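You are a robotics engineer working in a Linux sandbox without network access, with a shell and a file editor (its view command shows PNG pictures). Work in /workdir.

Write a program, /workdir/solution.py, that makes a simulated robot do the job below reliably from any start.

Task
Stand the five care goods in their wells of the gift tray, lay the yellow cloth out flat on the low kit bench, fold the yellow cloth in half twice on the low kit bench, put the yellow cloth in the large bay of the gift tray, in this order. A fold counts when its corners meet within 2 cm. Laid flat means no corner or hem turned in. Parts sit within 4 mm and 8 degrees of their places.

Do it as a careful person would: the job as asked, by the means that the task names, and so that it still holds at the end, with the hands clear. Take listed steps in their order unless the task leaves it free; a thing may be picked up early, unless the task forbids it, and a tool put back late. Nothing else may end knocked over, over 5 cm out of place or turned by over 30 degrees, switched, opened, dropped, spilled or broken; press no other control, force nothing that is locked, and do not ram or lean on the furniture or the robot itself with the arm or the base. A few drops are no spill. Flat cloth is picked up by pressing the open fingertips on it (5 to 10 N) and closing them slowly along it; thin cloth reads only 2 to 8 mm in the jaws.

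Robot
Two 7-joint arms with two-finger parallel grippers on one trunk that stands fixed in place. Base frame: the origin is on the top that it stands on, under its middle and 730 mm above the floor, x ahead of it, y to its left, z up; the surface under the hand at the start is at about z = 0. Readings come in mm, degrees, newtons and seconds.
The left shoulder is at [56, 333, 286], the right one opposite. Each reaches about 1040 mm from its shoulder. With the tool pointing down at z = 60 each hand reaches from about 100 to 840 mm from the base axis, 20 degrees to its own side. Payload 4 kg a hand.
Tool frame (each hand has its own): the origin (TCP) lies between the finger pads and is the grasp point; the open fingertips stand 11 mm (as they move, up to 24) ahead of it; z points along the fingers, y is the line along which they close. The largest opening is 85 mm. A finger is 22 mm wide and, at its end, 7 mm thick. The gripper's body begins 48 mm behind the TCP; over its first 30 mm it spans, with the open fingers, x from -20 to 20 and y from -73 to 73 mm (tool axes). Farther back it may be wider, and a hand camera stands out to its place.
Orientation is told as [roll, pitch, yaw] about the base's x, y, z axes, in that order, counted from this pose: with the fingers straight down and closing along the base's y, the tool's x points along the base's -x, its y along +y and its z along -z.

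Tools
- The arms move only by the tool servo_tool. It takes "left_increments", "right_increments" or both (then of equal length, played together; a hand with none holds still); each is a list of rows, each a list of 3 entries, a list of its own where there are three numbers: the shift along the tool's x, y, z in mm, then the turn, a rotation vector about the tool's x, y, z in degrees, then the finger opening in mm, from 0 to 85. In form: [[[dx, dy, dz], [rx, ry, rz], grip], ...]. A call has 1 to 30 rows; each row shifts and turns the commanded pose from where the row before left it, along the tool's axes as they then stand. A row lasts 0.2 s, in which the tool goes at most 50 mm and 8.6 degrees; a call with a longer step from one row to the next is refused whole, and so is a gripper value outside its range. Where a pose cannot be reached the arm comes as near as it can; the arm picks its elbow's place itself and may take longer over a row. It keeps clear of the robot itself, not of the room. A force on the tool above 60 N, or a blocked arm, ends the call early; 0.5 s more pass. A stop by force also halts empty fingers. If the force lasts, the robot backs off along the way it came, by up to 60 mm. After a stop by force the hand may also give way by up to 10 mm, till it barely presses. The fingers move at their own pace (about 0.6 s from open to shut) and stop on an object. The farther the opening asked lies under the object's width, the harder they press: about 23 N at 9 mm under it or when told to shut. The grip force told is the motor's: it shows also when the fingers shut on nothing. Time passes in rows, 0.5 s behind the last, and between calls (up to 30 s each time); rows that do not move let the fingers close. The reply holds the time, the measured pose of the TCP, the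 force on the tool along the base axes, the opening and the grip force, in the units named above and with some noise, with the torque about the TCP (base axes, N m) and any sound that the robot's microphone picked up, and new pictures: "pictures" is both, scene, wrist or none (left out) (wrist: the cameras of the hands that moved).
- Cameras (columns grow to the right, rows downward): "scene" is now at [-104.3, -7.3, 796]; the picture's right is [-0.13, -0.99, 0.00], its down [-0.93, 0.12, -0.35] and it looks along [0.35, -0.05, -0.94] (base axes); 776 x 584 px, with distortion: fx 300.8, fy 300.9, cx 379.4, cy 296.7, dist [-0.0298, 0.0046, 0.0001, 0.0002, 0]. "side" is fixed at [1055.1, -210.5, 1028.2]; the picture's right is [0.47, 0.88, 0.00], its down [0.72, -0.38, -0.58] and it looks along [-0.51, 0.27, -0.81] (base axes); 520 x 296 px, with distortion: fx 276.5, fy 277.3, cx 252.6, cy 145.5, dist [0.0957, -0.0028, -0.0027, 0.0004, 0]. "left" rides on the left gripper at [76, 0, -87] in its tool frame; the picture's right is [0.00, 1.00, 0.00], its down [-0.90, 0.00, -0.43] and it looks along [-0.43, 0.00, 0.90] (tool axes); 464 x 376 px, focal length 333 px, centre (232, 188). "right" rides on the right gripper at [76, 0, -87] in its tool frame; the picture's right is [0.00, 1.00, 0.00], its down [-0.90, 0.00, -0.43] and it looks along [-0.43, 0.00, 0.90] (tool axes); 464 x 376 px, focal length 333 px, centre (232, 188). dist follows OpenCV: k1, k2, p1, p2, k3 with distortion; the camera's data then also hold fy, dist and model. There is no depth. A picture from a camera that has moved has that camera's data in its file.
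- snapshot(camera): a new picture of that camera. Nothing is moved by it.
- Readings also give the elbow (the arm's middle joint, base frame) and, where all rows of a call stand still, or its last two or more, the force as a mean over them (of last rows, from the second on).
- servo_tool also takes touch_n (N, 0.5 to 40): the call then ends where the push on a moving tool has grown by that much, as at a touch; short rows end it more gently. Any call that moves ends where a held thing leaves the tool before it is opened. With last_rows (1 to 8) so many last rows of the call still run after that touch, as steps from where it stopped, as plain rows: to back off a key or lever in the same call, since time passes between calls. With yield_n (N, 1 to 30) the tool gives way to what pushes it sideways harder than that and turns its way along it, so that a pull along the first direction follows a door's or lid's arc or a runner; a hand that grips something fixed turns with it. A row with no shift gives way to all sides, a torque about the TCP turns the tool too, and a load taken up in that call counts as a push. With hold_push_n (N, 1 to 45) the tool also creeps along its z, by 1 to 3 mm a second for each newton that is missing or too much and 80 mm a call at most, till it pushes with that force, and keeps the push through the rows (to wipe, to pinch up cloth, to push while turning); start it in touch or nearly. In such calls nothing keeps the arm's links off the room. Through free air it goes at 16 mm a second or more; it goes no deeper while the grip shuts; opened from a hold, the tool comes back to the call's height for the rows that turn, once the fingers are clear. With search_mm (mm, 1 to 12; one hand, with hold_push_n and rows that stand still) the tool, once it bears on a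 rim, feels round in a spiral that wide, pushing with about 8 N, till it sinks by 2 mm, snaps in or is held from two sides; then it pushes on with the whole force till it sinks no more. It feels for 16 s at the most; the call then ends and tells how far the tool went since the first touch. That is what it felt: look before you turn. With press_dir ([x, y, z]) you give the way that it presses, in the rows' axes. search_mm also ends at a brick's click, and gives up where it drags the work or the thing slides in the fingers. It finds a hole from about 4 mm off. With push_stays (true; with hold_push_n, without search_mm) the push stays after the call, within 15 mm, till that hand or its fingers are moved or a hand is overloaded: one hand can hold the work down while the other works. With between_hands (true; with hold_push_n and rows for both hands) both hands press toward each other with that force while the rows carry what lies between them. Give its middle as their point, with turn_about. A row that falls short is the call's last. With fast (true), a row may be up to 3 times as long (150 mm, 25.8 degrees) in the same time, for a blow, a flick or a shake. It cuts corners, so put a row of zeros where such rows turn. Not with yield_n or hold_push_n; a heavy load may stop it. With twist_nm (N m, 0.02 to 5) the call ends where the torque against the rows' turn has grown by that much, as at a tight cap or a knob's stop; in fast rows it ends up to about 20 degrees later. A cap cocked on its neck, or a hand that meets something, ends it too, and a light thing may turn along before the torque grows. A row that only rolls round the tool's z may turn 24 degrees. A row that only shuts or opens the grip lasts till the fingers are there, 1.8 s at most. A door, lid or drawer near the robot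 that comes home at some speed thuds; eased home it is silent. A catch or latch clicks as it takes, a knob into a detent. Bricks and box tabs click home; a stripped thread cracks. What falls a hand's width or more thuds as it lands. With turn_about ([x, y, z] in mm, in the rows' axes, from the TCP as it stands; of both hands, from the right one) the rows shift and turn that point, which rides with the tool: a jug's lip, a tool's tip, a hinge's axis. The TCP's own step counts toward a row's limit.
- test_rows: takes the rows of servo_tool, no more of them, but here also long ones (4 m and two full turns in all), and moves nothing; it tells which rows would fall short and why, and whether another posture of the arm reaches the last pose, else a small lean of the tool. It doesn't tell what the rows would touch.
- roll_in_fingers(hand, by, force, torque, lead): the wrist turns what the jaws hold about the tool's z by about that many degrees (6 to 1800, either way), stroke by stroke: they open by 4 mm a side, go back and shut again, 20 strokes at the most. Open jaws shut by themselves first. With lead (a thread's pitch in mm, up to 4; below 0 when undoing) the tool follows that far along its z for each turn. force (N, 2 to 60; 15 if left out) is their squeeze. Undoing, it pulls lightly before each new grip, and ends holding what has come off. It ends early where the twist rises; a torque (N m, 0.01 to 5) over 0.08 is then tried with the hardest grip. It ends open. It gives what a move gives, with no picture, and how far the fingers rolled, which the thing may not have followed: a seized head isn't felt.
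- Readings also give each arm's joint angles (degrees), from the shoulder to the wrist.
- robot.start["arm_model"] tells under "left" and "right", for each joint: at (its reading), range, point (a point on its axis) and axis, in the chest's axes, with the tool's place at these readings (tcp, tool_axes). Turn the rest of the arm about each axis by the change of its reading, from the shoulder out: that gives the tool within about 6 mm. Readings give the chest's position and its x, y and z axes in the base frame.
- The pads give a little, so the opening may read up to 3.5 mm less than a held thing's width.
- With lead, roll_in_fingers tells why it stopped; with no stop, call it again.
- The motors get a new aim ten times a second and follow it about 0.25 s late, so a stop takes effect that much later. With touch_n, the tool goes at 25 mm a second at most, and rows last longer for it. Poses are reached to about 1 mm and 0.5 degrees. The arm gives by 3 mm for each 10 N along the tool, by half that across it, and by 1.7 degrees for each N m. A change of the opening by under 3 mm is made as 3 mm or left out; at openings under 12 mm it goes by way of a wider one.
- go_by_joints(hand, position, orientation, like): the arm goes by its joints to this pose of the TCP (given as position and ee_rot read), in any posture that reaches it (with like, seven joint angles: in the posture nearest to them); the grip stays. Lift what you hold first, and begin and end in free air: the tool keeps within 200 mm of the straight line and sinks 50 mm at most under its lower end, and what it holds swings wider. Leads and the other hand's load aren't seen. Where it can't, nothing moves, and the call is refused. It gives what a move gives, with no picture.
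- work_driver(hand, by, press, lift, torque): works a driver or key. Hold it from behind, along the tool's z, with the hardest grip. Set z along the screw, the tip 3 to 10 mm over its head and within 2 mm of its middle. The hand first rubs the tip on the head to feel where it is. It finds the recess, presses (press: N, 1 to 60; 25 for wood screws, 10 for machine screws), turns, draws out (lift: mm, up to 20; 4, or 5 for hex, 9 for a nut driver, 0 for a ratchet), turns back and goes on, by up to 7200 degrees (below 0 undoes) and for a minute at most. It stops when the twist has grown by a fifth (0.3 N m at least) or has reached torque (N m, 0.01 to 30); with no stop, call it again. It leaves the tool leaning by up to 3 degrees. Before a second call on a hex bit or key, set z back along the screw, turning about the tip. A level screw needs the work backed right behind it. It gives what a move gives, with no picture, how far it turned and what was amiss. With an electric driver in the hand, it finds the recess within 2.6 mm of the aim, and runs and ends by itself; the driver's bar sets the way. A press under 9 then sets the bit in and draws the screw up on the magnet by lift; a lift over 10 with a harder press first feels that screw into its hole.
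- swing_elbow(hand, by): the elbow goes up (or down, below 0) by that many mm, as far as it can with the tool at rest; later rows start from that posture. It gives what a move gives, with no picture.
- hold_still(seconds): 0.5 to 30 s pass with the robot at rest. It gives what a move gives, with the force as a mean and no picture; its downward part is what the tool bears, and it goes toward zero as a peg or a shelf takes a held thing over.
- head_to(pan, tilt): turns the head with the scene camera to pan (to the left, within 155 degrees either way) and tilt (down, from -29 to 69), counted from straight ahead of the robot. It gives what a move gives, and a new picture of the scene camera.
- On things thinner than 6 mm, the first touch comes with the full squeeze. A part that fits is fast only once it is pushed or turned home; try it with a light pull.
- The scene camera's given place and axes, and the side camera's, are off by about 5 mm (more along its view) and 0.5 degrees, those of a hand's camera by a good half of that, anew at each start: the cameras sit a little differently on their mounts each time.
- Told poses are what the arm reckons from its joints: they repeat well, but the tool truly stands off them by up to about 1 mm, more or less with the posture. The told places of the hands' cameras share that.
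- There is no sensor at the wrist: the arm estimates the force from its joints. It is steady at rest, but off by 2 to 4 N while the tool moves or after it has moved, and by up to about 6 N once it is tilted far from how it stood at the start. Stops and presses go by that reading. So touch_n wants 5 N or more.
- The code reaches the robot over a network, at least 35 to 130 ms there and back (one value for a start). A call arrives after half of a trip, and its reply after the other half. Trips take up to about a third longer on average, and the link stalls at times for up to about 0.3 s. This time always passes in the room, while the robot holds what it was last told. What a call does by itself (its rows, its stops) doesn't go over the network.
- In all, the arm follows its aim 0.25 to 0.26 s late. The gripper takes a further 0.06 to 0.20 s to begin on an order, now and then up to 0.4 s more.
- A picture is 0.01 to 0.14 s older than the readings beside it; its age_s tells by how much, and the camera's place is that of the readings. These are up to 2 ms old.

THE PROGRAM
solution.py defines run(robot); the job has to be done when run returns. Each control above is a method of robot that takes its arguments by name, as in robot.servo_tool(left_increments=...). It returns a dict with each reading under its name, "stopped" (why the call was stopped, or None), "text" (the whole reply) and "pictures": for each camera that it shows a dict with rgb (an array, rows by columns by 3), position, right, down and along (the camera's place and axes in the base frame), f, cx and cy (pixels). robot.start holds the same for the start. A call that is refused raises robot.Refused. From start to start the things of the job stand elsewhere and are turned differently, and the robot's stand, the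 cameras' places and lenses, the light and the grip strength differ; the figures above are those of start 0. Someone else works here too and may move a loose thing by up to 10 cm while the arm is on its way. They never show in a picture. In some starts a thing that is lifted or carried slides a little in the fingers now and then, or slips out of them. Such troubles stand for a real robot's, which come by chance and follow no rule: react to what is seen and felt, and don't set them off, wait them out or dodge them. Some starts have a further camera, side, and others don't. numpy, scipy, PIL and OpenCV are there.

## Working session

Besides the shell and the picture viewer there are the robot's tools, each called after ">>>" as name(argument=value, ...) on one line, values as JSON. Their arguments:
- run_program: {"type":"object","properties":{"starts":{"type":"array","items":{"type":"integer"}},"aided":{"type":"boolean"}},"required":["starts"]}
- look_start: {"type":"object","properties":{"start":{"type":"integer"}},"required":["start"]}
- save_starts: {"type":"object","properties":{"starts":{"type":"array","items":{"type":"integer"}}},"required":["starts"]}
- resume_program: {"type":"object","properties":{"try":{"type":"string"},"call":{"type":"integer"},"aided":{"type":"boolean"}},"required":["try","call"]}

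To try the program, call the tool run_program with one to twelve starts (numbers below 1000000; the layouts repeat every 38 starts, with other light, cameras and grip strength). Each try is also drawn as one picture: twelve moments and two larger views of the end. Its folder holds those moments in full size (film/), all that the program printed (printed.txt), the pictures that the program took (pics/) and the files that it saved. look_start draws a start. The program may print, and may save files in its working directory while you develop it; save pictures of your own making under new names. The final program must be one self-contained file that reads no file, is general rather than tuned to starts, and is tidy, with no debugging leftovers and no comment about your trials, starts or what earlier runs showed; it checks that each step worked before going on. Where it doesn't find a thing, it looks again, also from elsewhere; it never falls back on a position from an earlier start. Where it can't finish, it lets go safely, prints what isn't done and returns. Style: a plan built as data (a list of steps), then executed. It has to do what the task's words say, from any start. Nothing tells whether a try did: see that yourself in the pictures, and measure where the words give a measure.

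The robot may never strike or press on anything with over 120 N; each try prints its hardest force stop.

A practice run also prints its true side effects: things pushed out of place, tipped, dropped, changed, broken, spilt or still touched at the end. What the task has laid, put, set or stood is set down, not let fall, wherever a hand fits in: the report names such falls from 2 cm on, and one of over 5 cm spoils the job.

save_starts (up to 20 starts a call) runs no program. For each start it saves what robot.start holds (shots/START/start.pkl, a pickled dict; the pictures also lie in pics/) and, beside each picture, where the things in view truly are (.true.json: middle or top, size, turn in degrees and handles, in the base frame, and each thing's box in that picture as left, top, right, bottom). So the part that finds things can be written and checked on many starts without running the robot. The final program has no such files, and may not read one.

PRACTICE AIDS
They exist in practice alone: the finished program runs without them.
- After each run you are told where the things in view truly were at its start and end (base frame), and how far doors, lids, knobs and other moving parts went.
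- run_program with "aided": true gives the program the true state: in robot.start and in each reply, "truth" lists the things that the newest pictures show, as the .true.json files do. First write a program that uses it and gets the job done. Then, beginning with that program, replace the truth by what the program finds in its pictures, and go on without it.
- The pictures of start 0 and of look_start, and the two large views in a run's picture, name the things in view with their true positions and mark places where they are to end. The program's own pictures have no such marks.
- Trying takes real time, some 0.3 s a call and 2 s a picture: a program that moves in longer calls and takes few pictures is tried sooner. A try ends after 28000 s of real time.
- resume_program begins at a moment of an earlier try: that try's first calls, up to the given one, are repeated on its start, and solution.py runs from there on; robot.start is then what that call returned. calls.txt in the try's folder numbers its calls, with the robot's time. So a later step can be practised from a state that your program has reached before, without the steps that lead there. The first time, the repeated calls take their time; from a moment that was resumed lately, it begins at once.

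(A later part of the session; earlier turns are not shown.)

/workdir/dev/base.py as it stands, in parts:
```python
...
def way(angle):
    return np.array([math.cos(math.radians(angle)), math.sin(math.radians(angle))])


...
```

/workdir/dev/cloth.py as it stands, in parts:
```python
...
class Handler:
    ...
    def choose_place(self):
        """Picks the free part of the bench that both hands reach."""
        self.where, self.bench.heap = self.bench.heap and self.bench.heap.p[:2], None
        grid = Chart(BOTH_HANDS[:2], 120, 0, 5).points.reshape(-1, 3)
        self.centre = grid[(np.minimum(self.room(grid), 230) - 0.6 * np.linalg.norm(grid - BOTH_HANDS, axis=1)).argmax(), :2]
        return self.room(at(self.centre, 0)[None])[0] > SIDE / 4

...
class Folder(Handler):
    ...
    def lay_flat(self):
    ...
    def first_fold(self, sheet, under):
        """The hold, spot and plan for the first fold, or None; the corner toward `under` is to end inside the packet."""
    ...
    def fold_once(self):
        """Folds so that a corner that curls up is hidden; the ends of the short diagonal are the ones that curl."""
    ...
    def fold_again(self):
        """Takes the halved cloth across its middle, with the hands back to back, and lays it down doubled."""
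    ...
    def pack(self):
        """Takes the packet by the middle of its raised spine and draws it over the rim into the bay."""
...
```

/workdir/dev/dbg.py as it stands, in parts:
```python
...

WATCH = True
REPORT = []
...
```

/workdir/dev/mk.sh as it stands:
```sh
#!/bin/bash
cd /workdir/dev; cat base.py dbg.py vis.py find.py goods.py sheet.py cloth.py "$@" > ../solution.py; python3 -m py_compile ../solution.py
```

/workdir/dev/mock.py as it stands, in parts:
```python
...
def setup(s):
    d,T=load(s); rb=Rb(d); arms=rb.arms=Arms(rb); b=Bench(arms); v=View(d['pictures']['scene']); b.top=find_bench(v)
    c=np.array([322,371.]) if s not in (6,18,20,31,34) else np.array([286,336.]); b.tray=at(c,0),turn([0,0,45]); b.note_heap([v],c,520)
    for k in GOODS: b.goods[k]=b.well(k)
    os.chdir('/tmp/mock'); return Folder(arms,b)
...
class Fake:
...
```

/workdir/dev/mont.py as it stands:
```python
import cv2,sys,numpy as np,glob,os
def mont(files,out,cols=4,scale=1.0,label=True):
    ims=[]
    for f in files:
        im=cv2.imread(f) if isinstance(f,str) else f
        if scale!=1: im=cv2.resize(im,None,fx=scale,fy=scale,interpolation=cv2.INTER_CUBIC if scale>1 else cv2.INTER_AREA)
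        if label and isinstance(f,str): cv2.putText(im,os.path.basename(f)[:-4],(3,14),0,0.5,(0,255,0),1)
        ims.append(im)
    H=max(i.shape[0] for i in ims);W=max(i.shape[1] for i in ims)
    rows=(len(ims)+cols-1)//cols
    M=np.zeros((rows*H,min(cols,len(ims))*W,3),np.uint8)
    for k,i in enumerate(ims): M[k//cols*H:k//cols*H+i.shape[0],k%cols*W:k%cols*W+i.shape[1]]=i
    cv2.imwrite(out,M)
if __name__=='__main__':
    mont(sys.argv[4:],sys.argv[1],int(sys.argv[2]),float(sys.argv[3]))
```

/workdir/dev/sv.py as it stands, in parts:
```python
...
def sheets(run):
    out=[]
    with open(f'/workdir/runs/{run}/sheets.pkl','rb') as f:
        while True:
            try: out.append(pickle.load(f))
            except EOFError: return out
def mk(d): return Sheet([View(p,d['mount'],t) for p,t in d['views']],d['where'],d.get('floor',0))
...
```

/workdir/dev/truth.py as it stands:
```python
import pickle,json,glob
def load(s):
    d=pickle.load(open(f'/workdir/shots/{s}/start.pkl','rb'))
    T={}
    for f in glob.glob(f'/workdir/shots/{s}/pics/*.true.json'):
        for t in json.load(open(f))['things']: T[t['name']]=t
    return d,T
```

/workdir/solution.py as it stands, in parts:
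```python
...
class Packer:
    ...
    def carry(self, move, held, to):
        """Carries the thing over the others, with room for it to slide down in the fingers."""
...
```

```bash
cd /workdir/dev; export OMP_NUM_THREADS=1; cat sv.py | head -30; cat > t68.py <<'E'
from mock import *
sv.stage=lambda *a:np.zeros((4,3)); sv.show=lambda *a:0
sv.WATCH=False
run,i=sys.argv[1],int(sys.argv[2]); F=setup(int(run.split('start')[1])%38); d=sheets(run)[i]
sv.log=loud; sh=mk(d); F.choose_place(); F.see=lambda *a:sh; F.bench.look=lambda *a:[]; print(d['truth']['own_corners'], F.centre)
for ang in (45,135,225,315):
    t=time.time(); r=F.first_fold(sh,way(ang)); print('==',ang,r[0].forward,r[2].lay[0].angle,r[2].carry.forward,time.time()-t)
print(F.lay_flat()); print(F.fold_once())
for cr in (75,105):
  for a in (0,5,-5):
    F.sheet=Fake(F.centre,cr+a,295,147); F.crease=way(cr); F.see=lambda *a:None
    print('-- fold2',cr,a); F.fold_again()
for sp in range(0,360,30):
    sv.Sheet=lambda *a:Fake(F.centre,sp,147,147); F.sheet=Fake(F.centre,sp,147,147); F.sheet.views=[]; F.spine=way(sp); F.loose=way(sp+135); F.bench.note_wells=lambda:0; print('-- pack',sp); F.pack()
E
python3 t68.py 040_start77 2 2>&1 | grep -v "graze\|HOLD" | cut -c1-160 | tail -90
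```

```text
import sys,glob,pickle,re,ast; sys.path.insert(0,'/workdir/dev')
exec(open('/workdir/solution.py').read())
from mont import mont
def log(*a): pass
def sheets(run):
    out=[]
    with open(f'/workdir/runs/{run}/sheets.pkl','rb') as f:
        while True:
            try: out.append(pickle.load(f))
            except EOFError: return out
def mk(d): return Sheet([View(p,d['mount'],t) for p,t in d['views']],d['where'],d.get('floor',0))
def ortho(views,mid,half=230,step=1.8,z=2):
    ch=Chart(mid,half,z,step); im=np.zeros(ch.points.shape[:2]+(3,),'f4')
    for v in views[::-1]:
        uv=v.project(ch.points); k=v.shows(uv); im[k]=sample(v.rgb,uv)[k]
    im=np.ascontiguousarray(im[::-1,::-1,::-1]).astype('u1'); n=len(im)-1
    return im,lambda xy:tuple((n-ch.pixel(xy)).round().astype(int).tolist())
def holds(run):
    out=[];cur=None
    for l in open(f'/workdir/runs/{run}/log.txt'):
        if l.startswith('  SEE'): out.append(None)
        if l.startswith(' HOLD'): cur=l
        if l.startswith('  plan') and 'None' not in l and cur and out: out[-1]=ast.literal_eval(re.search(r'\[\[.*\]\]',cur).group(0)); cur=None
    return out
def draw(run,step=1.8,sel=None):
    ims=[]; H=holds(run)
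    for i,d in enumerate(sheets(run)):
        if sel and i not in sel: continue
        s=mk(d); im,px=ortho(s.views,s.middle if s.share>.04 else d['where'],step=step)
        if d['truth']:
  plan 0 None
  try hang 28
  plan 0 None
  try hang 27
  plan 0 None
  try hang 3
  plan 0 None
  try peel 3
  plan 390.7 [['left'], 112, 15, 0.0, 60]
  plan ['left'] 112 15 0.0
 misfit [127.1  16.5  17. ] [ 2.8 29.6 46.6  1.9] 9
   pair [ 372.4 -238.6] [437.4  -2.2] 15
   pair [289.8  41.7] [ 234.1 -228.6] 109
   pair [437.4  -2.2] [289.8  41.7] 19
   pair [274.3  20. ] [ 234.1 -228.6] 14
   pair [288.6  45.2] [ 234.1 -228.6] 14
   pair [ 372.4 -238.6] [413.2  -5.8] 2
   pair [ 372.4 -238.6] [439.8  18.2] 2
   pair [289.8  41.7] [ 234.7 -203.3] 13
   pair [289.8  41.7] [ 233.3 -231.9] 13
   pair [409.6 -81.8] [289.8  41.7] 1
   pair [ 426.8 -109.8] [289.8  41.7] 1
   pair [ 397.3 -243.9] [437.4  -2.2] 12
   pair [ 359.6 -253.4] [437.4  -2.2] 12
  try hang 219
  plan 0 None
  try hang 33
  plan 0 None
  try hang 30
  plan 0 None
  try hang 25
  plan 0 None
  try hang 23
  plan 0 None
  try hang 23
  plan 0 None
  try peel 3
  plan 227.7 [['right'], -93, -30, 0.0, 60]
  plan ['right'] -93 -30 0.0
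 misfit [127.1  16.5  17. ] [ 2.8 29.6 46.6  1.9] 10
   pair [ 372.4 -238.6] [437.4  -2.2] 13
   pair [289.8  41.7] [ 234.1 -228.6] 109
   pair [437.4  -2.2] [289.8  41.7] 19
   pair [274.3  20. ] [ 234.1 -228.6] 14
   pair [288.6  45.2] [ 234.1 -228.6] 14
   pair [ 372.4 -238.6] [413.2  -5.8] 2
   pair [ 372.4 -238.6] [439.8  18.2] 2
   pair [289.8  41.7] [ 234.7 -203.3] 13
   pair [289.8  41.7] [ 233.3 -231.9] 13
   pair [409.6 -81.8] [289.8  41.7] 1
   pair [ 426.8 -109.8] [289.8  41.7] 1
   pair [ 397.3 -243.9] [437.4  -2.2] 9
   pair [ 359.6 -253.4] [437.4  -2.2] 12
  try hang 232
  plan 0 None
  try hang 40
  plan 0 None
  try hang 27
  plan 0 None
  try hang 25
  plan 0 None
  try hang 23
  plan 0 None
  try hang 21
  plan 0 None
  try hang 8
  plan 493.1 [['right', 'left'], 88, 45, -90.0, 60]
  plan ['right', 'left'] 88 45 -90.0
 misfit [127.1  16.5  17. ] [ 2.8 29.6 46.6  1.9] 11
   pair [289.8  41.7] [ 234.1 -228.6] 109
   pair [437.4  -2.2] [289.8  41.7] 17
   pair [274.3  20. ] [ 234.1 -228.6] 14
   pair [288.6  45.2] [ 234.1 -228.6] 14
   pair [289.8  41.7] [ 234.7 -203.3] 13
   pair [289.8  41.7] [ 233.3 -231.9] 13
   pair [409.6 -81.8] [289.8  41.7] 1
   pair [ 426.8 -109.8] [289.8  41.7] 1
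   pair [ 397.3 -243.9] [437.4  -2.2] 12
   pair [ 359.6 -253.4] [437.4  -2.2] 12
  try peel 305
  plan 509.9 [['left'], -140, -105, 0.0, 60]
  plan ['left'] -140 -105 0.0
False
  curl [ 228.1 -233.3] 0.4
Traceback (most recent call last):
  File "/workdir/dev/t68.py", line 8, in <module>
    print(F.lay_flat()); print(F.fold_once())
                               ~~~~~~~~~~~^^
  File "<string>", line 1915, in fold_once
ValueError: matmul: Input operand 1 does not have enough dimensions (has 0, gufunc core with signature (n?,k),(k,m?)->(n?,m?) requires 1)
```

```bash
cd /workdir/dev; cat goods.py
```

```text
# ---------------------------------------------------------------- choosing grips

# Heights on each thing's axis at which it is gripped, and how far the fingertips may reach past that point.
GRIPS = {'tin': ((20,), (6, 9)), 'bottle': ((38, 47), (14, 9, 5)), 'dauber': ((42,), (14, 9, 5)),
         'stick': ((29,), (10, 6, 2.5)), 'block': ((20,), (9, 5, 2.5))}
FOUND = 0.24
Move = namedtuple('Move', 'merit name pick opening thickness goal place')


@functools.cache
def hand_balls(opening, held):
    """The hand as balls (x, y, z, radius) in the tool frame, with the fingertips as far ahead as they come."""
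    tip = tip_length(held)
    balls = [[x, side * (opening / 2 + y), tip - 2 - back, 2]
             for back, thick in ((0, 7), (8, 7), (16, 7.5), (26, 12), (38, 17))
             for y in (2, thick - 2) for x in (-9, 0, 9) for side in (1, -1)]
    balls += [[0, side * (opening / 2 + 12), tip - 54, 14] for side in (1, -1)]
    balls += [[0, y, -68, 20] for y in (-53, -27, 0, 27, 53)] + [[-30, 0, -100, 24]]
    balls += [[78, y, -100, 22] for y in (-25, 0, 25)] + [[0, 0, z, 48] for z in range(-125, -330, -40)]
    return np.array(balls)


def clearance(balls, poses, solids):
    """For each pose, the least gap between the balls and the solids or the bench top."""
    p, R = (np.array(part) for part in zip(*poses))
    points = p[:, None] + balls[:, :3] @ R.transpose(0, 2, 1)
    gaps = points[..., 2] + 1.5
    low, high = points.min((0, 1)) - 60, points.max((0, 1)) + 60
    for solid in solids:
        size = np.linalg.norm(solid.half)
        if (solid.p + size > low).all() and (solid.p - size < high).all():
            gaps = np.minimum(gaps, solid.distance(points))
    return (gaps - balls[:, 3]).min(1)


def lean_of(R):
    return math.degrees(math.acos(np.clip(-R[2, 2], -1, 1)))


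def plumb(R):
    """The nearest orientation with the fingers straight down."""
    return turn(unit(cross(R[:, 2], -UP)) * lean_of(R)) @ R


def relative(frame_pose, pose):
    return frame_pose[1].T @ (pose[0] - frame_pose[0]), frame_pose[1].T @ pose[1]


def compose(frame_pose, pose):
    return frame_pose[0] + frame_pose[1] @ pose[0], frame_pose[1] @ pose[1]


def raised(pose, by):
    return pose[0] + UP * by, pose[1]


def backed(pose, by):
    return pose[0] - by * pose[1][:, 2], pose[1]


class Bench:
    """What is known of the bench and the things on it, and the looking that keeps it up to date."""

    def __init__(self, arms):
        self.arms, self.mount = arms, np.zeros(6)
        self.top = self.tray = self.board = self.heap = None
        self.goods = {}

    def view(self):
        """The left camera's picture from the last move."""
        view = View(self.arms.now['pictures']['left'], self.mount, (*self.arms.pose('left'), self.arms.width('left')))
        view.raw = self.arms.now['pictures']['left'], (*self.arms.pose('left'), self.arms.width('left'))  #DBG
        return view

    def look(self, target, distance, slant, bearings):
        """Pictures of target from several sides; at bearing 0 the camera stands beyond it."""
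        views, target = [], np.asarray(target, float)
        self.arms.straighten('left')
        azimuth = heading(target - self.arms.shoulder['left'])
        if self.arms.now['left_joint angles'][6] * self.arms.posture('left', target, rpy(0, 0, azimuth + 180 + bearings[0])).roll < 0:
            bearings = bearings[::-1]
        for bearing in bearings:
            poses = []
            for nearer, less, turned in itertools.product((1, 0.85, 0.7), (0, 10, 20), (1, 0.7, 1.3)):
                R = rpy(0, 25.5 - slant + less, azimuth + 180 + bearing * turned)
                poses.append((target - R @ (nearer * distance * np.array([-0.43, 0, 0.903]) + [76, 0, -87]), R))
            pose = max(poses, key=lambda pose: min(self.arms.ease('left', *pose), 3))
            p, R = self.arms.pose('left')
            self.arms.go({'left': [(at(p, max(p[2], 135)),), (*pose, 85), (None,)]}, pictures='wrist')
            if 'left' in self.arms.now['pictures']:
                views.append(self.view())
        return views

    def others(self, without):
        return [Solid(*pose, GOODS[name].size, GOODS[name].round) for name, pose in self.goods.items() if name != without]

    def solids(self, without=None):
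        solids = TRAY.solids(*self.tray) + [s for s in (self.board, self.heap) if s]
        if self.board:
            solids.append(Solid(at(self.board.p, 14), self.board.R, (32, 32, 10)))
        return solids + self.others(without)

    def well(self, name):
        return compose(self.tray, (np.array([Tray.WELLS[name][0], Tray.ROW, Tray.SEAT + GOODS[name].height / 2]), np.eye(3)))

    def seated(self, name):
        if name not in self.goods:
            return False
        p, R = relative(self.well(name), self.goods[name])
        return np.linalg.norm(p[:2]) < 3 and abs(p[2]) < 4.5 and R[2, 2] > 0.995

    def survey(self):
        """Finds the bench and the tray, and sets the left camera's mount right by the tray's edges."""
        scene = View(self.arms.robot.start['pictures']['scene'])
        self.arms.go({'right': [(self.arms.shoulder['right'] + [280, 20, -20],)]})
        for pan in (20, -20, 50):
            self.top = find_bench(scene)
            p = find_tray([scene], self.top, self.top.p, 560, 4)[1]
            high = self.look(p + at(130 * unit((p - self.arms.shoulder['left'])[:2]), 0), 580, 3, (-80, 80))
            _, p, R = find_tray(high, self.top, p, 60, 2.5)
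            views = self.look(p + R @ [0, -85, 20], 275, 20, (-125, -45, 45, 125))
            self.mount[:] = 0
            p, R, support = fit_edges(TRAY, p, R, views + high, (10, 10, 0.7, 0.1, 0.1, 3), (14, 8, 4, 3, 2, 1.5, 1.5), self.mount)
            log('tray', p, heading(R[:, 0]), support, self.mount)
            if support > 0.55:
                self.tray = p, R
                self.board = find_board(high, p, 450, 3)
                self.note_heap(high, p, 520)
                return True
            self.arms.now = self.arms.robot.head_to(pan=pan, tilt=62)
            scene = View(self.arms.now['pictures']['scene'])
        return False

    def note_heap(self, views, middle, half):
        chart = Chart(middle, half, 12, 3)
        patch = largest_patch((chart.paint(views, lambda v: v.colour('cloth'))[0] > 0.4) & (self.top.inset(chart.points) > -20))
        if patch is not None and cv2.contourArea(patch) * chart.step ** 2 > 4000:
            self.heap = Heap(chart, cv2.fillPoly(np.zeros(chart.points.shape[:2], np.uint8), [patch], 1))

    def follow_tray(self, views):
        """Brings the tray's pose up to date, with what stands in it."""
        inside = {name: relative(self.tray, pose) for name, pose in self.goods.items() if self.seated(name)}
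        freedom = (2, 2, 0.01, 0.01, 0.01, 0.6)
        p, R, support = fit_edges(TRAY, *self.tray, views, freedom, (3, 2, 1.5))
        if support < 0.4:
            _, p, R = find_tray(views, self.top, self.tray[0], 140, 2.5)
            p, R, support = fit_edges(TRAY, p + UP * self.tray[0][2], R, views, (5, 5, 0.01, 0.01, 0.01, 3), (8, 4, 3, 2, 1.5))
        log('follow', p - self.tray[0], support)
        if support >= 0.4:
            self.tray = p, R
            self.goods.update({name: compose(self.tray, pose) for name, pose in inside.items()})
        return support >= 0.4

    def note(self, name, views, middle, radius):
        """Looks for one of the goods, in its well and within radius of middle."""
        fit, well = (0.0,), self.well(name)
        if np.linalg.norm((well[0] - middle)[:2]) < radius + 10:
            fit = refine(GOODS[name], *well, views, (1, 1, 2, 3, 3, 2), above=Tray.INSERT + 1)
        if fit[0] < 1.4 * FOUND:
            fit = max(fit, locate(name, views, middle, radius), key=lambda fit: fit[0])
        quality, p, R = (*fit, None, None)[:3]
        log('note', name, radius, round(quality, 2), *err(self, name, p, R))
        if quality < FOUND or (self.top.inset(p) < -15 and quality < 1.7 * FOUND):
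            return False
        self.goods[name] = p, R
        return True

    def note_wells(self):
        """Checks what stands in the wells."""
        views = self.look(self.well('dauber')[0], 260, 30, (-100, 60))
        self.follow_tray(views)
        for name, (p, _) in list(self.goods.items()):
            if np.linalg.norm((p - self.well(name)[0])[:2]) < 20 and not self.note(name, views, self.well(name)[0], 60):
                del self.goods[name]

    def inspect(self, target):
        """A close look round a place, for all the loose goods near it."""
        views = self.look(at(target, 20), 285, 32, (-115, 0, 115))
        for name in GOODS:
            if name not in self.goods:
                self.note(name, views, target, 160)
            elif not self.seated(name) and np.linalg.norm((self.goods[name][0] - target)[:2]) < 100:
                p = self.goods.pop(name)[0]
                self.note(name, views, p, 15) or self.note(name, views, p, 150)

    def search(self, first=None):
        """Looks over the bench, place by place, until all the goods are found."""
        middle = self.board.p if self.board else self.tray[0]
        places = [middle] + [middle + at(200 * d, 0) for d in circle(6)] + [self.tray[0] + self.tray[1] @ [x, -280, 0] for x in (120, -120)]
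        for place in ([] if first is None else [first]) + [p for p in places if self.top.inset(p) > -60]:
            if len(self.goods) == len(GOODS):
                break
            views = self.look(at(place, 15), 430, 24, (-120, -40, 40, 120))
            if place is middle:
                self.board = find_board(views, middle, 200, 2) or self.board
            for name in GOODS:
                if name not in self.goods:
                    self.note(name, views, place, 250)


class Packer:
    """Stands the goods in their wells with the left hand."""

    def __init__(self, arms, bench):
        self.arms, self.bench = arms, bench
        self.misses = dict.fromkeys(GOODS, 0)

    def holds(self, name):
        """Ways to hold a thing: merit, the tool's pose in the thing's frame, the thickness between the jaws, the side."""
        shape, (p, R) = GOODS[name], self.bench.goods[name]
        slants = (0, 15, 30) if R[2, 2] > 0.85 else (0, 15, 30, 45, 55, 65, 90)
        sides = range(0, 360, 15 if shape.round else 90)
        for height, depth, slant, sign, side in itertools.product(*GRIPS[name], slants, (1, -1), sides):
            L = turn([0, 0, side]) @ turn([0, sign * slant, 0]) @ DOWN
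            lean = lean_of(R @ L)
            if lean < 56 and (slant or sign > 0) and (slant < 45 or abs((R @ L)[2, 1]) < 0.3):
                thickness = shape.size[0 if side % 180 else 1]
                merit = 0.2 * depth - 0.05 * slant - 0.04 * lean - 0.002 * max(slant - 45, 0) ** 2 - 6 * abs((R @ L)[2, 1]) * (slant > 30)
                yield merit, (UP * (height - shape.height / 2) + (depth - tip_length(thickness)) * L[:, 2], L), thickness, side

    def goals(self, name, side):
        """Where a thing may be set down, as (kind, merit, poses): its well, or the free bench for a new grip."""
        shape, bench = GOODS[name], self.bench
        p, R = bench.well(name)
        column = np.vstack([p + UP * z + 0.6 * shape.hull @ R.T for z in (0, 20)])
        if all(solid.distance(column).min() > 0 for solid in bench.others(name)):
            yield 'well', 14, [(p, R @ turn([0, 0, yaw])) for yaw in range(0, 360, 15 if shape.round else 180)]
        spots = [bench.tray[0] + bench.tray[1] @ [x, y, 0] for y in (-245, -320) for x in (130, 40, -50)]
        spots = [s for s in spots if bench.top.inset(s) > 80 and min(o.distance(at(s, 8)[None])[0] for o in bench.solids(name)) > 75]
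        yaws = [turn([0, 0, yaw]) for yaw in range(0, 360, 30)]
        yield 'stand', 6 if bench.goods[name][1][2, 2] < 0.95 else -12, [(at(s, shape.height / 2), Z) for s in spots for Z in yaws]
        if bench.goods[name][1][2, 2] < 0.5:
            lying = [Z @ turn([0, 90 * way_up, 0]) @ turn([0, 0, -side]) for Z in yaws for way_up in (1, -1)]
            yield 'lay', -3, [(at(s, -(shape.hull @ Q[2]).min()), Q) for s in spots[:2] for Q in lying]

    def best_move(self, name):
        shape, solids = GOODS[name], self.bench.solids(name)
        p, R = self.bench.goods[name]
        if shape.round:
            R = turn([0, 0, heading(R[:, 2])]) @ turn([0, lean_of(-R), 0])
            self.bench.goods[name] = p, R
        picks = []
        for thickness, holds in itertools.groupby(sorted(self.holds(name), key=lambda h: h[2]), key=lambda h: h[2]):
            holds = [(h, compose((p, R), h[1])) for h in holds]
            holds = [(h, pose, min(self.arms.ease('left', *pose), self.arms.ease('left', *backed(pose, 70)))) for h, pose in holds]
            holds = [hold for hold in holds if hold[2] > 0]
            for play in (11, 7, 4) if holds else ():
                balls = hand_balls(thickness + 2 * play, thickness)
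                gaps = np.minimum(*(clearance(balls, [backed(hold[1], by) for hold in holds], solids) for by in (0, 20)))
                picks += [(h[0] + 0.6 * min(gap, 8) + 4 * min(gap - 2, 0) + 0.3 * play + 0.06 * min(ease, 20), h, pose, thickness + 2 * play)
                          for (h, pose, ease), gap in zip(holds, gaps) if gap > -1.5]
        best, tried = None, set()
        for merit, (_, hold, thickness, side), pose, opening in sorted(picks, key=lambda pick: -pick[0]):
            kind = (round(hold[0][2]), round(hold[1][2, 2], 2), round(hold[1][2, 0], 2), 0 if shape.round else side)
            if kind in tried or (best and merit + 18 < best.merit):
                continue
            tried.add(kind)
            for goal, bonus, targets in self.goals(name, side):
                tools = [compose(target, hold) for target in targets]
                tools = [(tool, min(self.arms.ease('left', *tool), self.arms.ease('left', *raised(tool, 60)))) for tool in tools]
                tools = [(tool, ease) for tool, ease in tools if ease > 0 and lean_of(tool[1]) < (35 if goal == 'well' else 70)]
                gaps = clearance(hand_balls(thickness + 4, thickness), [tool for tool, _ in tools], solids) if tools else []
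                for (tool, ease), gap in zip(tools, gaps):
                    worth = merit + bonus + 0.7 * min(gap, 4) + 0.04 * min(ease, 30)
                    if gap > 0.3 and (not best or worth > best.merit):
                        best = Move(worth, name, pose, opening, thickness, goal, tool)
        return best

    def grasp(self, move):
        """Takes hold of the thing, if a last look finds it and its neighbours where they were."""
        arms, bench, shape = self.arms, self.bench, GOODS[move.name]
        hover = backed(move.pick, 70)
        arms.go({'left': [(at(hover[0], max(hover[0][2], 135)), hover[1], 85), hover, (None,)]}, pictures='wrist')
        if arms.now['stopped']:
            return False
        p, R = bench.goods[move.name]
        q, _, support = fit_edges(shape, p, R, [bench.view()], (2, 2, 0.5, 1, 1, 2), (4, 3, 2, 1.5))
        log('hover', round(support, 2), q - p)
        if support < 0.3 or np.linalg.norm(q - p) > 3:
            return False
        arms.go({'left': [(None, None, move.opening), (None,), backed(move.pick, 50)]}, step=20)
        stopped = arms.go({'left': [move.pick]}, step=5, touch_n=12)
        if stopped and np.linalg.norm(arms.pose('left')[0] - move.pick[0]) > 2.5:
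            show(arms, 'blocked', ['left'])
            return self.withdraw(move.opening)
        arms.go({'left': [(None, None, 0), (None,)]})
        show(arms, 'closed', ['left'])
        return abs(arms.width('left') - move.thickness + 2) < 7 or self.withdraw(move.opening)

    def withdraw(self, opening):
        self.arms.go({'left': [(None, None, opening), (None,)]})
        pose = self.arms.pose('left')
        self.arms.go({'left': [backed(pose, 12), (*backed(pose, 24), opening + 6), backed(pose, 70)]}, step=12)
        return False

    def carry(self, move, held, to):
        """Carries the thing over the others, with room for it to slide down in the fingers."""
        arms = self.arms
        shape, solids, start = GOODS[move.name], self.bench.solids(move.name), arms.pose('left')
        load = held[0] + shape.hull @ held[1].T
        load = np.vstack([load, load + [0, 0, 22]])
        balls = np.vstack([hand_balls(move.thickness, move.thickness), np.column_stack([load, np.zeros(len(load))])])
        for lift in range(20, 200, 10):
            level = max(start[0][2] + lift, to[0][2])
            stops = [(at(start[0], level), start[1]), (at(to[0], level), to[1])]
            if min(arms.ease('left', *pose, passing=True) for pose in arms.trace('left', stops)) < 4:
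                stops[1:1] = [(p, plumb(R)) for p, R in stops]
            if clearance(balls, arms.trace('left', stops), solids).min() > 8:
                break
        log('carry', lift, len(stops))
        if not arms.go({'left': [raised(start, 10)]}, step=10):
            arms.go({'left': stops + [to, (None,)]}, step=28, angle=7, pictures='wrist')
        if self.holding(move) and not arms.reached('left', to):
            log('SHORT')
            arms.go_by_joints('left', *raised(to, 110))
            arms.go({'left': [to, (None,)]}, step=28, pictures='wrist')

    def holding(self, move):
        return self.arms.width('left') > min(move.thickness - 8, 12)

    def sense_hold(self, move, held):
        """The thing's pose in the fingers, from the picture of the last move."""
        shape, view, tool = GOODS[move.name], self.bench.view(), self.arms.pose('left')
        view.eye, view.axes = tool[1].T @ (view.eye - tool[0]), view.axes @ tool[1]
        sag = unit(-tool[1][2] * [1, 0, 1])
        slid = [(held[0] + down * sag + aside * cross(sag, [0, 1, 0]), turn([0, pitch, 0]) @ held[1])
                for down in range(0, 45, 6) for aside in (-10, -5, 0, 5, 10) for pitch in (-9, 0, 9)]
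        order = np.argsort(-colour_match(shape, *map(np.array, zip(*slid)), [view], -999))
        guesses = [(held, 1.25, 4, 1)] + [(slid[i], 1, 9, 3) for i in order[:60]]
        fits = []
        for pose, trust, reach, play in guesses:
            p, R, support = fit_edges(shape, *pose, [view], (play, 0.3, play, 0.3, play, 0.3), (reach, 4, 3, 2, 1.5), above=-999)
            tilt = np.linalg.norm(turn_of(R @ held[1].T))
            fits.append((trust * support * colour_match(shape, p[None], R[None], [view], -999)[0] ** 0.3 / (1 + tilt / 100), p, R))
        quality, p, R = max(fits, key=lambda fit: fit[0])
        t = truth(self.arms, NAMES[move.name])
        log('held', int(100 * quality), int(100 * fits[0][0]), p - held[0], turn_of(R @ held[1].T), 'true', relative(tool, (np.array(t['centre']), np.eye(3)))[0] - held[0] if t else '', t['tilt'] if t else '')
        dump(self.arms, move, held, self.bench.mount, t)
        return (p, R) if quality > 0.22 else held

    def set_down(self, move, held, target):
        """Lowers the thing onto its place, feeling for the well where it meets the rim."""
        arms = self.arms
        R = target[1] @ held[1].T
        tool = target[0] - R @ held[0], R
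        arms.go({'left': [raised(tool, 30), (None,), (None,)]}, step=10)
        arms.go({'left': [raised(tool, -8)]}, step=3, touch_n=6)
        show(arms, 'down', ['left']); log('  over', arms.pose('left')[0] - tool[0])
        if move.goal == 'well' and 5 < arms.pose('left')[0][2] - tool[0][2] < 17 and self.holding(move):
            still = [[[0, 0, 0], [0, 0, 0], arms.grip['left']]] * 3
            arms.play({'left': still}, hold_push_n=8, search_mm=4, press_dir=(-R[2]).tolist())
            log('  search', arms.pose('left')[0] - tool[0], arms.now['text'].splitlines()[-1][:200])
        return arms.pose('left')[0][2] - tool[0][2] < 5

    def shift(self, move):
        """Takes one thing to its well or to a place for a new grip."""
        arms, bench, name = self.arms, self.bench, move.name
        log('MOVE', name, move.goal, round(move.merit, 1), move.pick[0], 'lean', round(lean_of(move.pick[1])), round(lean_of(move.place[1])), move.opening)
        if not self.grasp(move):
            return False
        p, R = bench.goods.pop(name)
        planned = relative(move.pick, (p, R))
        held = relative(arms.pose('left'), (p, R))[0] * [1, 0, 1], planned[1]
        target = compose(move.place, planned)
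        on_tray, landed = relative(bench.tray, target), False
        self.carry(move, held, raised(move.place, 45))
        for attempt in range(3):
            if self.holding(move) and (attempt or 'left' not in arms.now['pictures']):
                arms.go({'left': [raised(arms.pose('left'), 30), (None,)]}, step=15, pictures='wrist')
            if not self.holding(move):
                show(arms, 'lost', ['left'])
                return self.withdraw(85)
            if move.goal == 'well':
                bench.follow_tray([bench.view()])
                target = compose(bench.tray, on_tray)
            held = self.sense_hold(move, held)
            landed = self.set_down(move, held, target)
            if landed:
                break
        self.withdraw(arms.width('left') + 6)
        bench.goods[name] = target
        return landed

    def fill_wells(self):
        bench, last = self.bench, None
        for _ in range(22):
            bench.search(last)
            waiting = [name for name in bench.goods if not bench.seated(name)]
            moves = [move for move in map(self.best_move, waiting) if move]
            if not moves:
                break
            name = max(moves, key=lambda move: move.merit - 5 * self.misses[move.name]).name
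            last = bench.goods[name][0]
            bench.inspect(last)
            move = name in bench.goods and self.best_move(name)
            if not move or not self.shift(move):
                self.misses[name] += 1
            last = self.arms.pose('left')[0]
            if move and move.goal == 'well':
                bench.note_wells()
        return all(bench.seated(name) for name in GOODS)

    def check_wells(self):
        self.bench.note_wells()
        return self.fill_wells()
```

```bash
cd /workdir/dev; export OMP_NUM_THREADS=1; grep -n "SHEET" ../runs/040_start77/log.txt | cut -c1-60; python3 - <<'E'
import re
s=open('/workdir/dev/t68.py').read()
s=s.replace("d=sheets(run)[i]","d=[x for x in sheets(run) if mk(x).share>0.9][-1]")
open('/workdir/dev/t68.py','w').write(s)
E
python3 t68.py 040_start77 2 2>&1 | grep -v "graze\|HOLD\|pair" | cut -c1-160 | tail -90
```

```text
91:SHEET 23 [699.9, 346.4] ([[736, 421, 1], [627, 388, 1], [
107:SHEET 27 [302.4, -64.9] ([[356, -4, 3], [239, -7, 1], [2
129:SHEET 49 [331.6, -104.2] ([[437, -2, 1], [287, 41, 1], [
164:SHEET 61 [443.5, -75.5] ([[624, -49, 1], [525, -3, 1], [
197:SHEET 91 [382.0, -60.3] ([[544, -177, 2], [493, 96, 1], 
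239:SHEET 94 [411.2, -32.6] ([[609, 28, 1], [355, 166, 1], [
250:SHEET 96 [412.0, -31.7] ([[609, 28, 1], [355, 171, 1], [
271:SHEET 49 [399.3, -36.4] ([[237, -62, 1], [236, -68, 1], 
288:SHEET 47 [397.4, -31.3] ([[237, -53, 1], [244, -64, 2], 
297:SHEET 48 [398.6, -30.8] ([[236, -55, 1], [240, -64, 2], 
315:SHEET 46 [398.3, -33.1] ([[246, -72, 1], [248, -77, 2], 
324:SHEET 48 [398.9, -33.7] ([[240, -71, 1], [240, -75, 1], 
343:SHEET 24 [402.3, -48.3] ([[326, -116, 3], [327, -119, 3]
368:SHEET 25 [297.8, 401.5] ([[285, 300, 11], [288, 300, 13]
378:SHEET 24 [298.0, 401.5] ([[285, 300, 10], [287, 303, 14]
  plan 37.8 [['right', 'left'], 62, 15, 90.0, 60]
  plan 0 None
  plan 792.1 [['left', 'right'], 62, 165, -90.0, 150]
== 135 151.6534055628341 15.0 90.0 0.10805964469909668
  plan 1095.6 [['left', 'right'], 151, 165, -90.0, 150]
  plan 37.8 [['right', 'left'], 62, 15, 90.0, 60]
  plan 0 None
  plan 792.1 [['left', 'right'], 62, 165, -90.0, 150]
== 225 -28.346594437165905 165.0 -90.0 0.10579490661621094
  plan 1095.6 [['left', 'right'], 151, 165, -90.0, 150]
  plan 37.8 [['right', 'left'], 62, 15, 90.0, 60]
  plan 0 None
  plan 792.1 [['left', 'right'], 62, 165, -90.0, 150]
== 315 -28.346594437165905 165.0 -90.0 0.10734701156616211
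 misfit [6.2 1.9 3.2] [4.2 4.6 3.3 3.5] 0
  lack 9.9
  plan wipe 10.2
 misfit [6.2 1.9 3.2] [4.2 4.6 3.3 3.5] 1
  lack 9.9
  plan 1095.6 [['left', 'right'], 151, 165, -90.0, 150]
  plan 37.8 [['right', 'left'], 62, 15, 90.0, 60]
  plan 0 None
  plan 792.1 [['left', 'right'], 62, 165, -90.0, 150]
True
  curl [215.2 -88.6] None
  curl [ 472.5 -229.1] 3.7
  curl [606.6  23.9] -2.6
  curl [355.6 167.2] -1.3
  plan 1095.6 [['left', 'right'], 151, 165, -90.0, 150]
  plan 37.8 [['right', 'left'], 62, 15, 90.0, 60]
  plan 0 None
  plan 792.1 [['left', 'right'], 62, 165, -90.0, 150]
  under [ 4.   3.7  1.4 -1.3] -1.0
  plan ['left', 'right'] 151 165 -90.0
 misfit [144.4   1.9   3.2] [4.2 4.6 3.3 3.5]
False
-- fold2 75 0
  plan 932.7 [['right', 'left'], 76, 90, -90, 100]
  plan ['right', 'left'] 76 90 -90
-- fold2 75 5
  plan 954.9 [['right', 'left'], 81, 90, -90, 100]
  plan ['right', 'left'] 81 90 -90
-- fold2 75 -5
  plan 911.4 [['right', 'left'], 71, 90, -90, 100]
  plan ['right', 'left'] 71 90 -90
-- fold2 105 0
  plan 927.8 [['right', 'left'], 106, 90, -90, 100]
  plan ['right', 'left'] 106 90 -90
-- fold2 105 5
  plan 764.5 [['right', 'left'], 111, 90, -90, 100]
  plan ['right', 'left'] 111 90 -90
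-- fold2 105 -5
  plan 949.8 [['right', 'left'], 101, 90, -90, 100]
  plan ['right', 'left'] 101 90 -90
-- pack 0
  plan 506.1 [['left'], 0, 45, 0.0, 62]
  plan ['left'] 0 45 0.0
-- pack 30
  plan 576.7 [['left'], 30, 45, 0.0, 62]
  plan ['left'] 30 45 0.0
-- pack 60
  plan 576.7 [['left'], 60, 45, 0.0, 62]
  plan ['left'] 60 45 0.0
-- pack 90
  plan 506.1 [['left'], 90, 45, 0.0, 62]
  plan ['left'] 90 45 0.0
-- pack 120
  plan 326.0 [['left'], 120, 45, 0.0, 62]
  plan ['left'] 120 45 0.0
-- pack 150
  plan 272.5 [['left'], 150, 405, 0.0, 62]
  plan ['left'] 150 405 0.0
-- pack 180
  plan 291.8 [['left'], -180, 45, 0.0, 62]
  plan ['left'] -180 45 0.0
-- pack 210
  plan 313.9 [['left'], -150, 45, 0.0, 62]
  plan ['left'] -150 45 0.0
-- pack 240
  plan 339.7 [['left'], -120, 45, 0.0, 62]
  plan ['left'] -120 45 0.0
-- pack 270
  plan 370.1 [['left'], -90, 45, 0.0, 62]
  plan ['left'] -90 45 0.0
-- pack 300
  plan 406.6 [['left'], -60, 45, 0.0, 62]
  plan ['left'] -60 45 0.0
-- pack 330
  plan 450.9 [['left'], -30, 45, 0.0, 62]
  plan ['left'] -30 45 0.0
```

```bash
cd /workdir/dev; sed -i 's/^WATCH = True/WATCH = False/' dbg.py; ./mk.sh main.py
```

```text
(no output)
```

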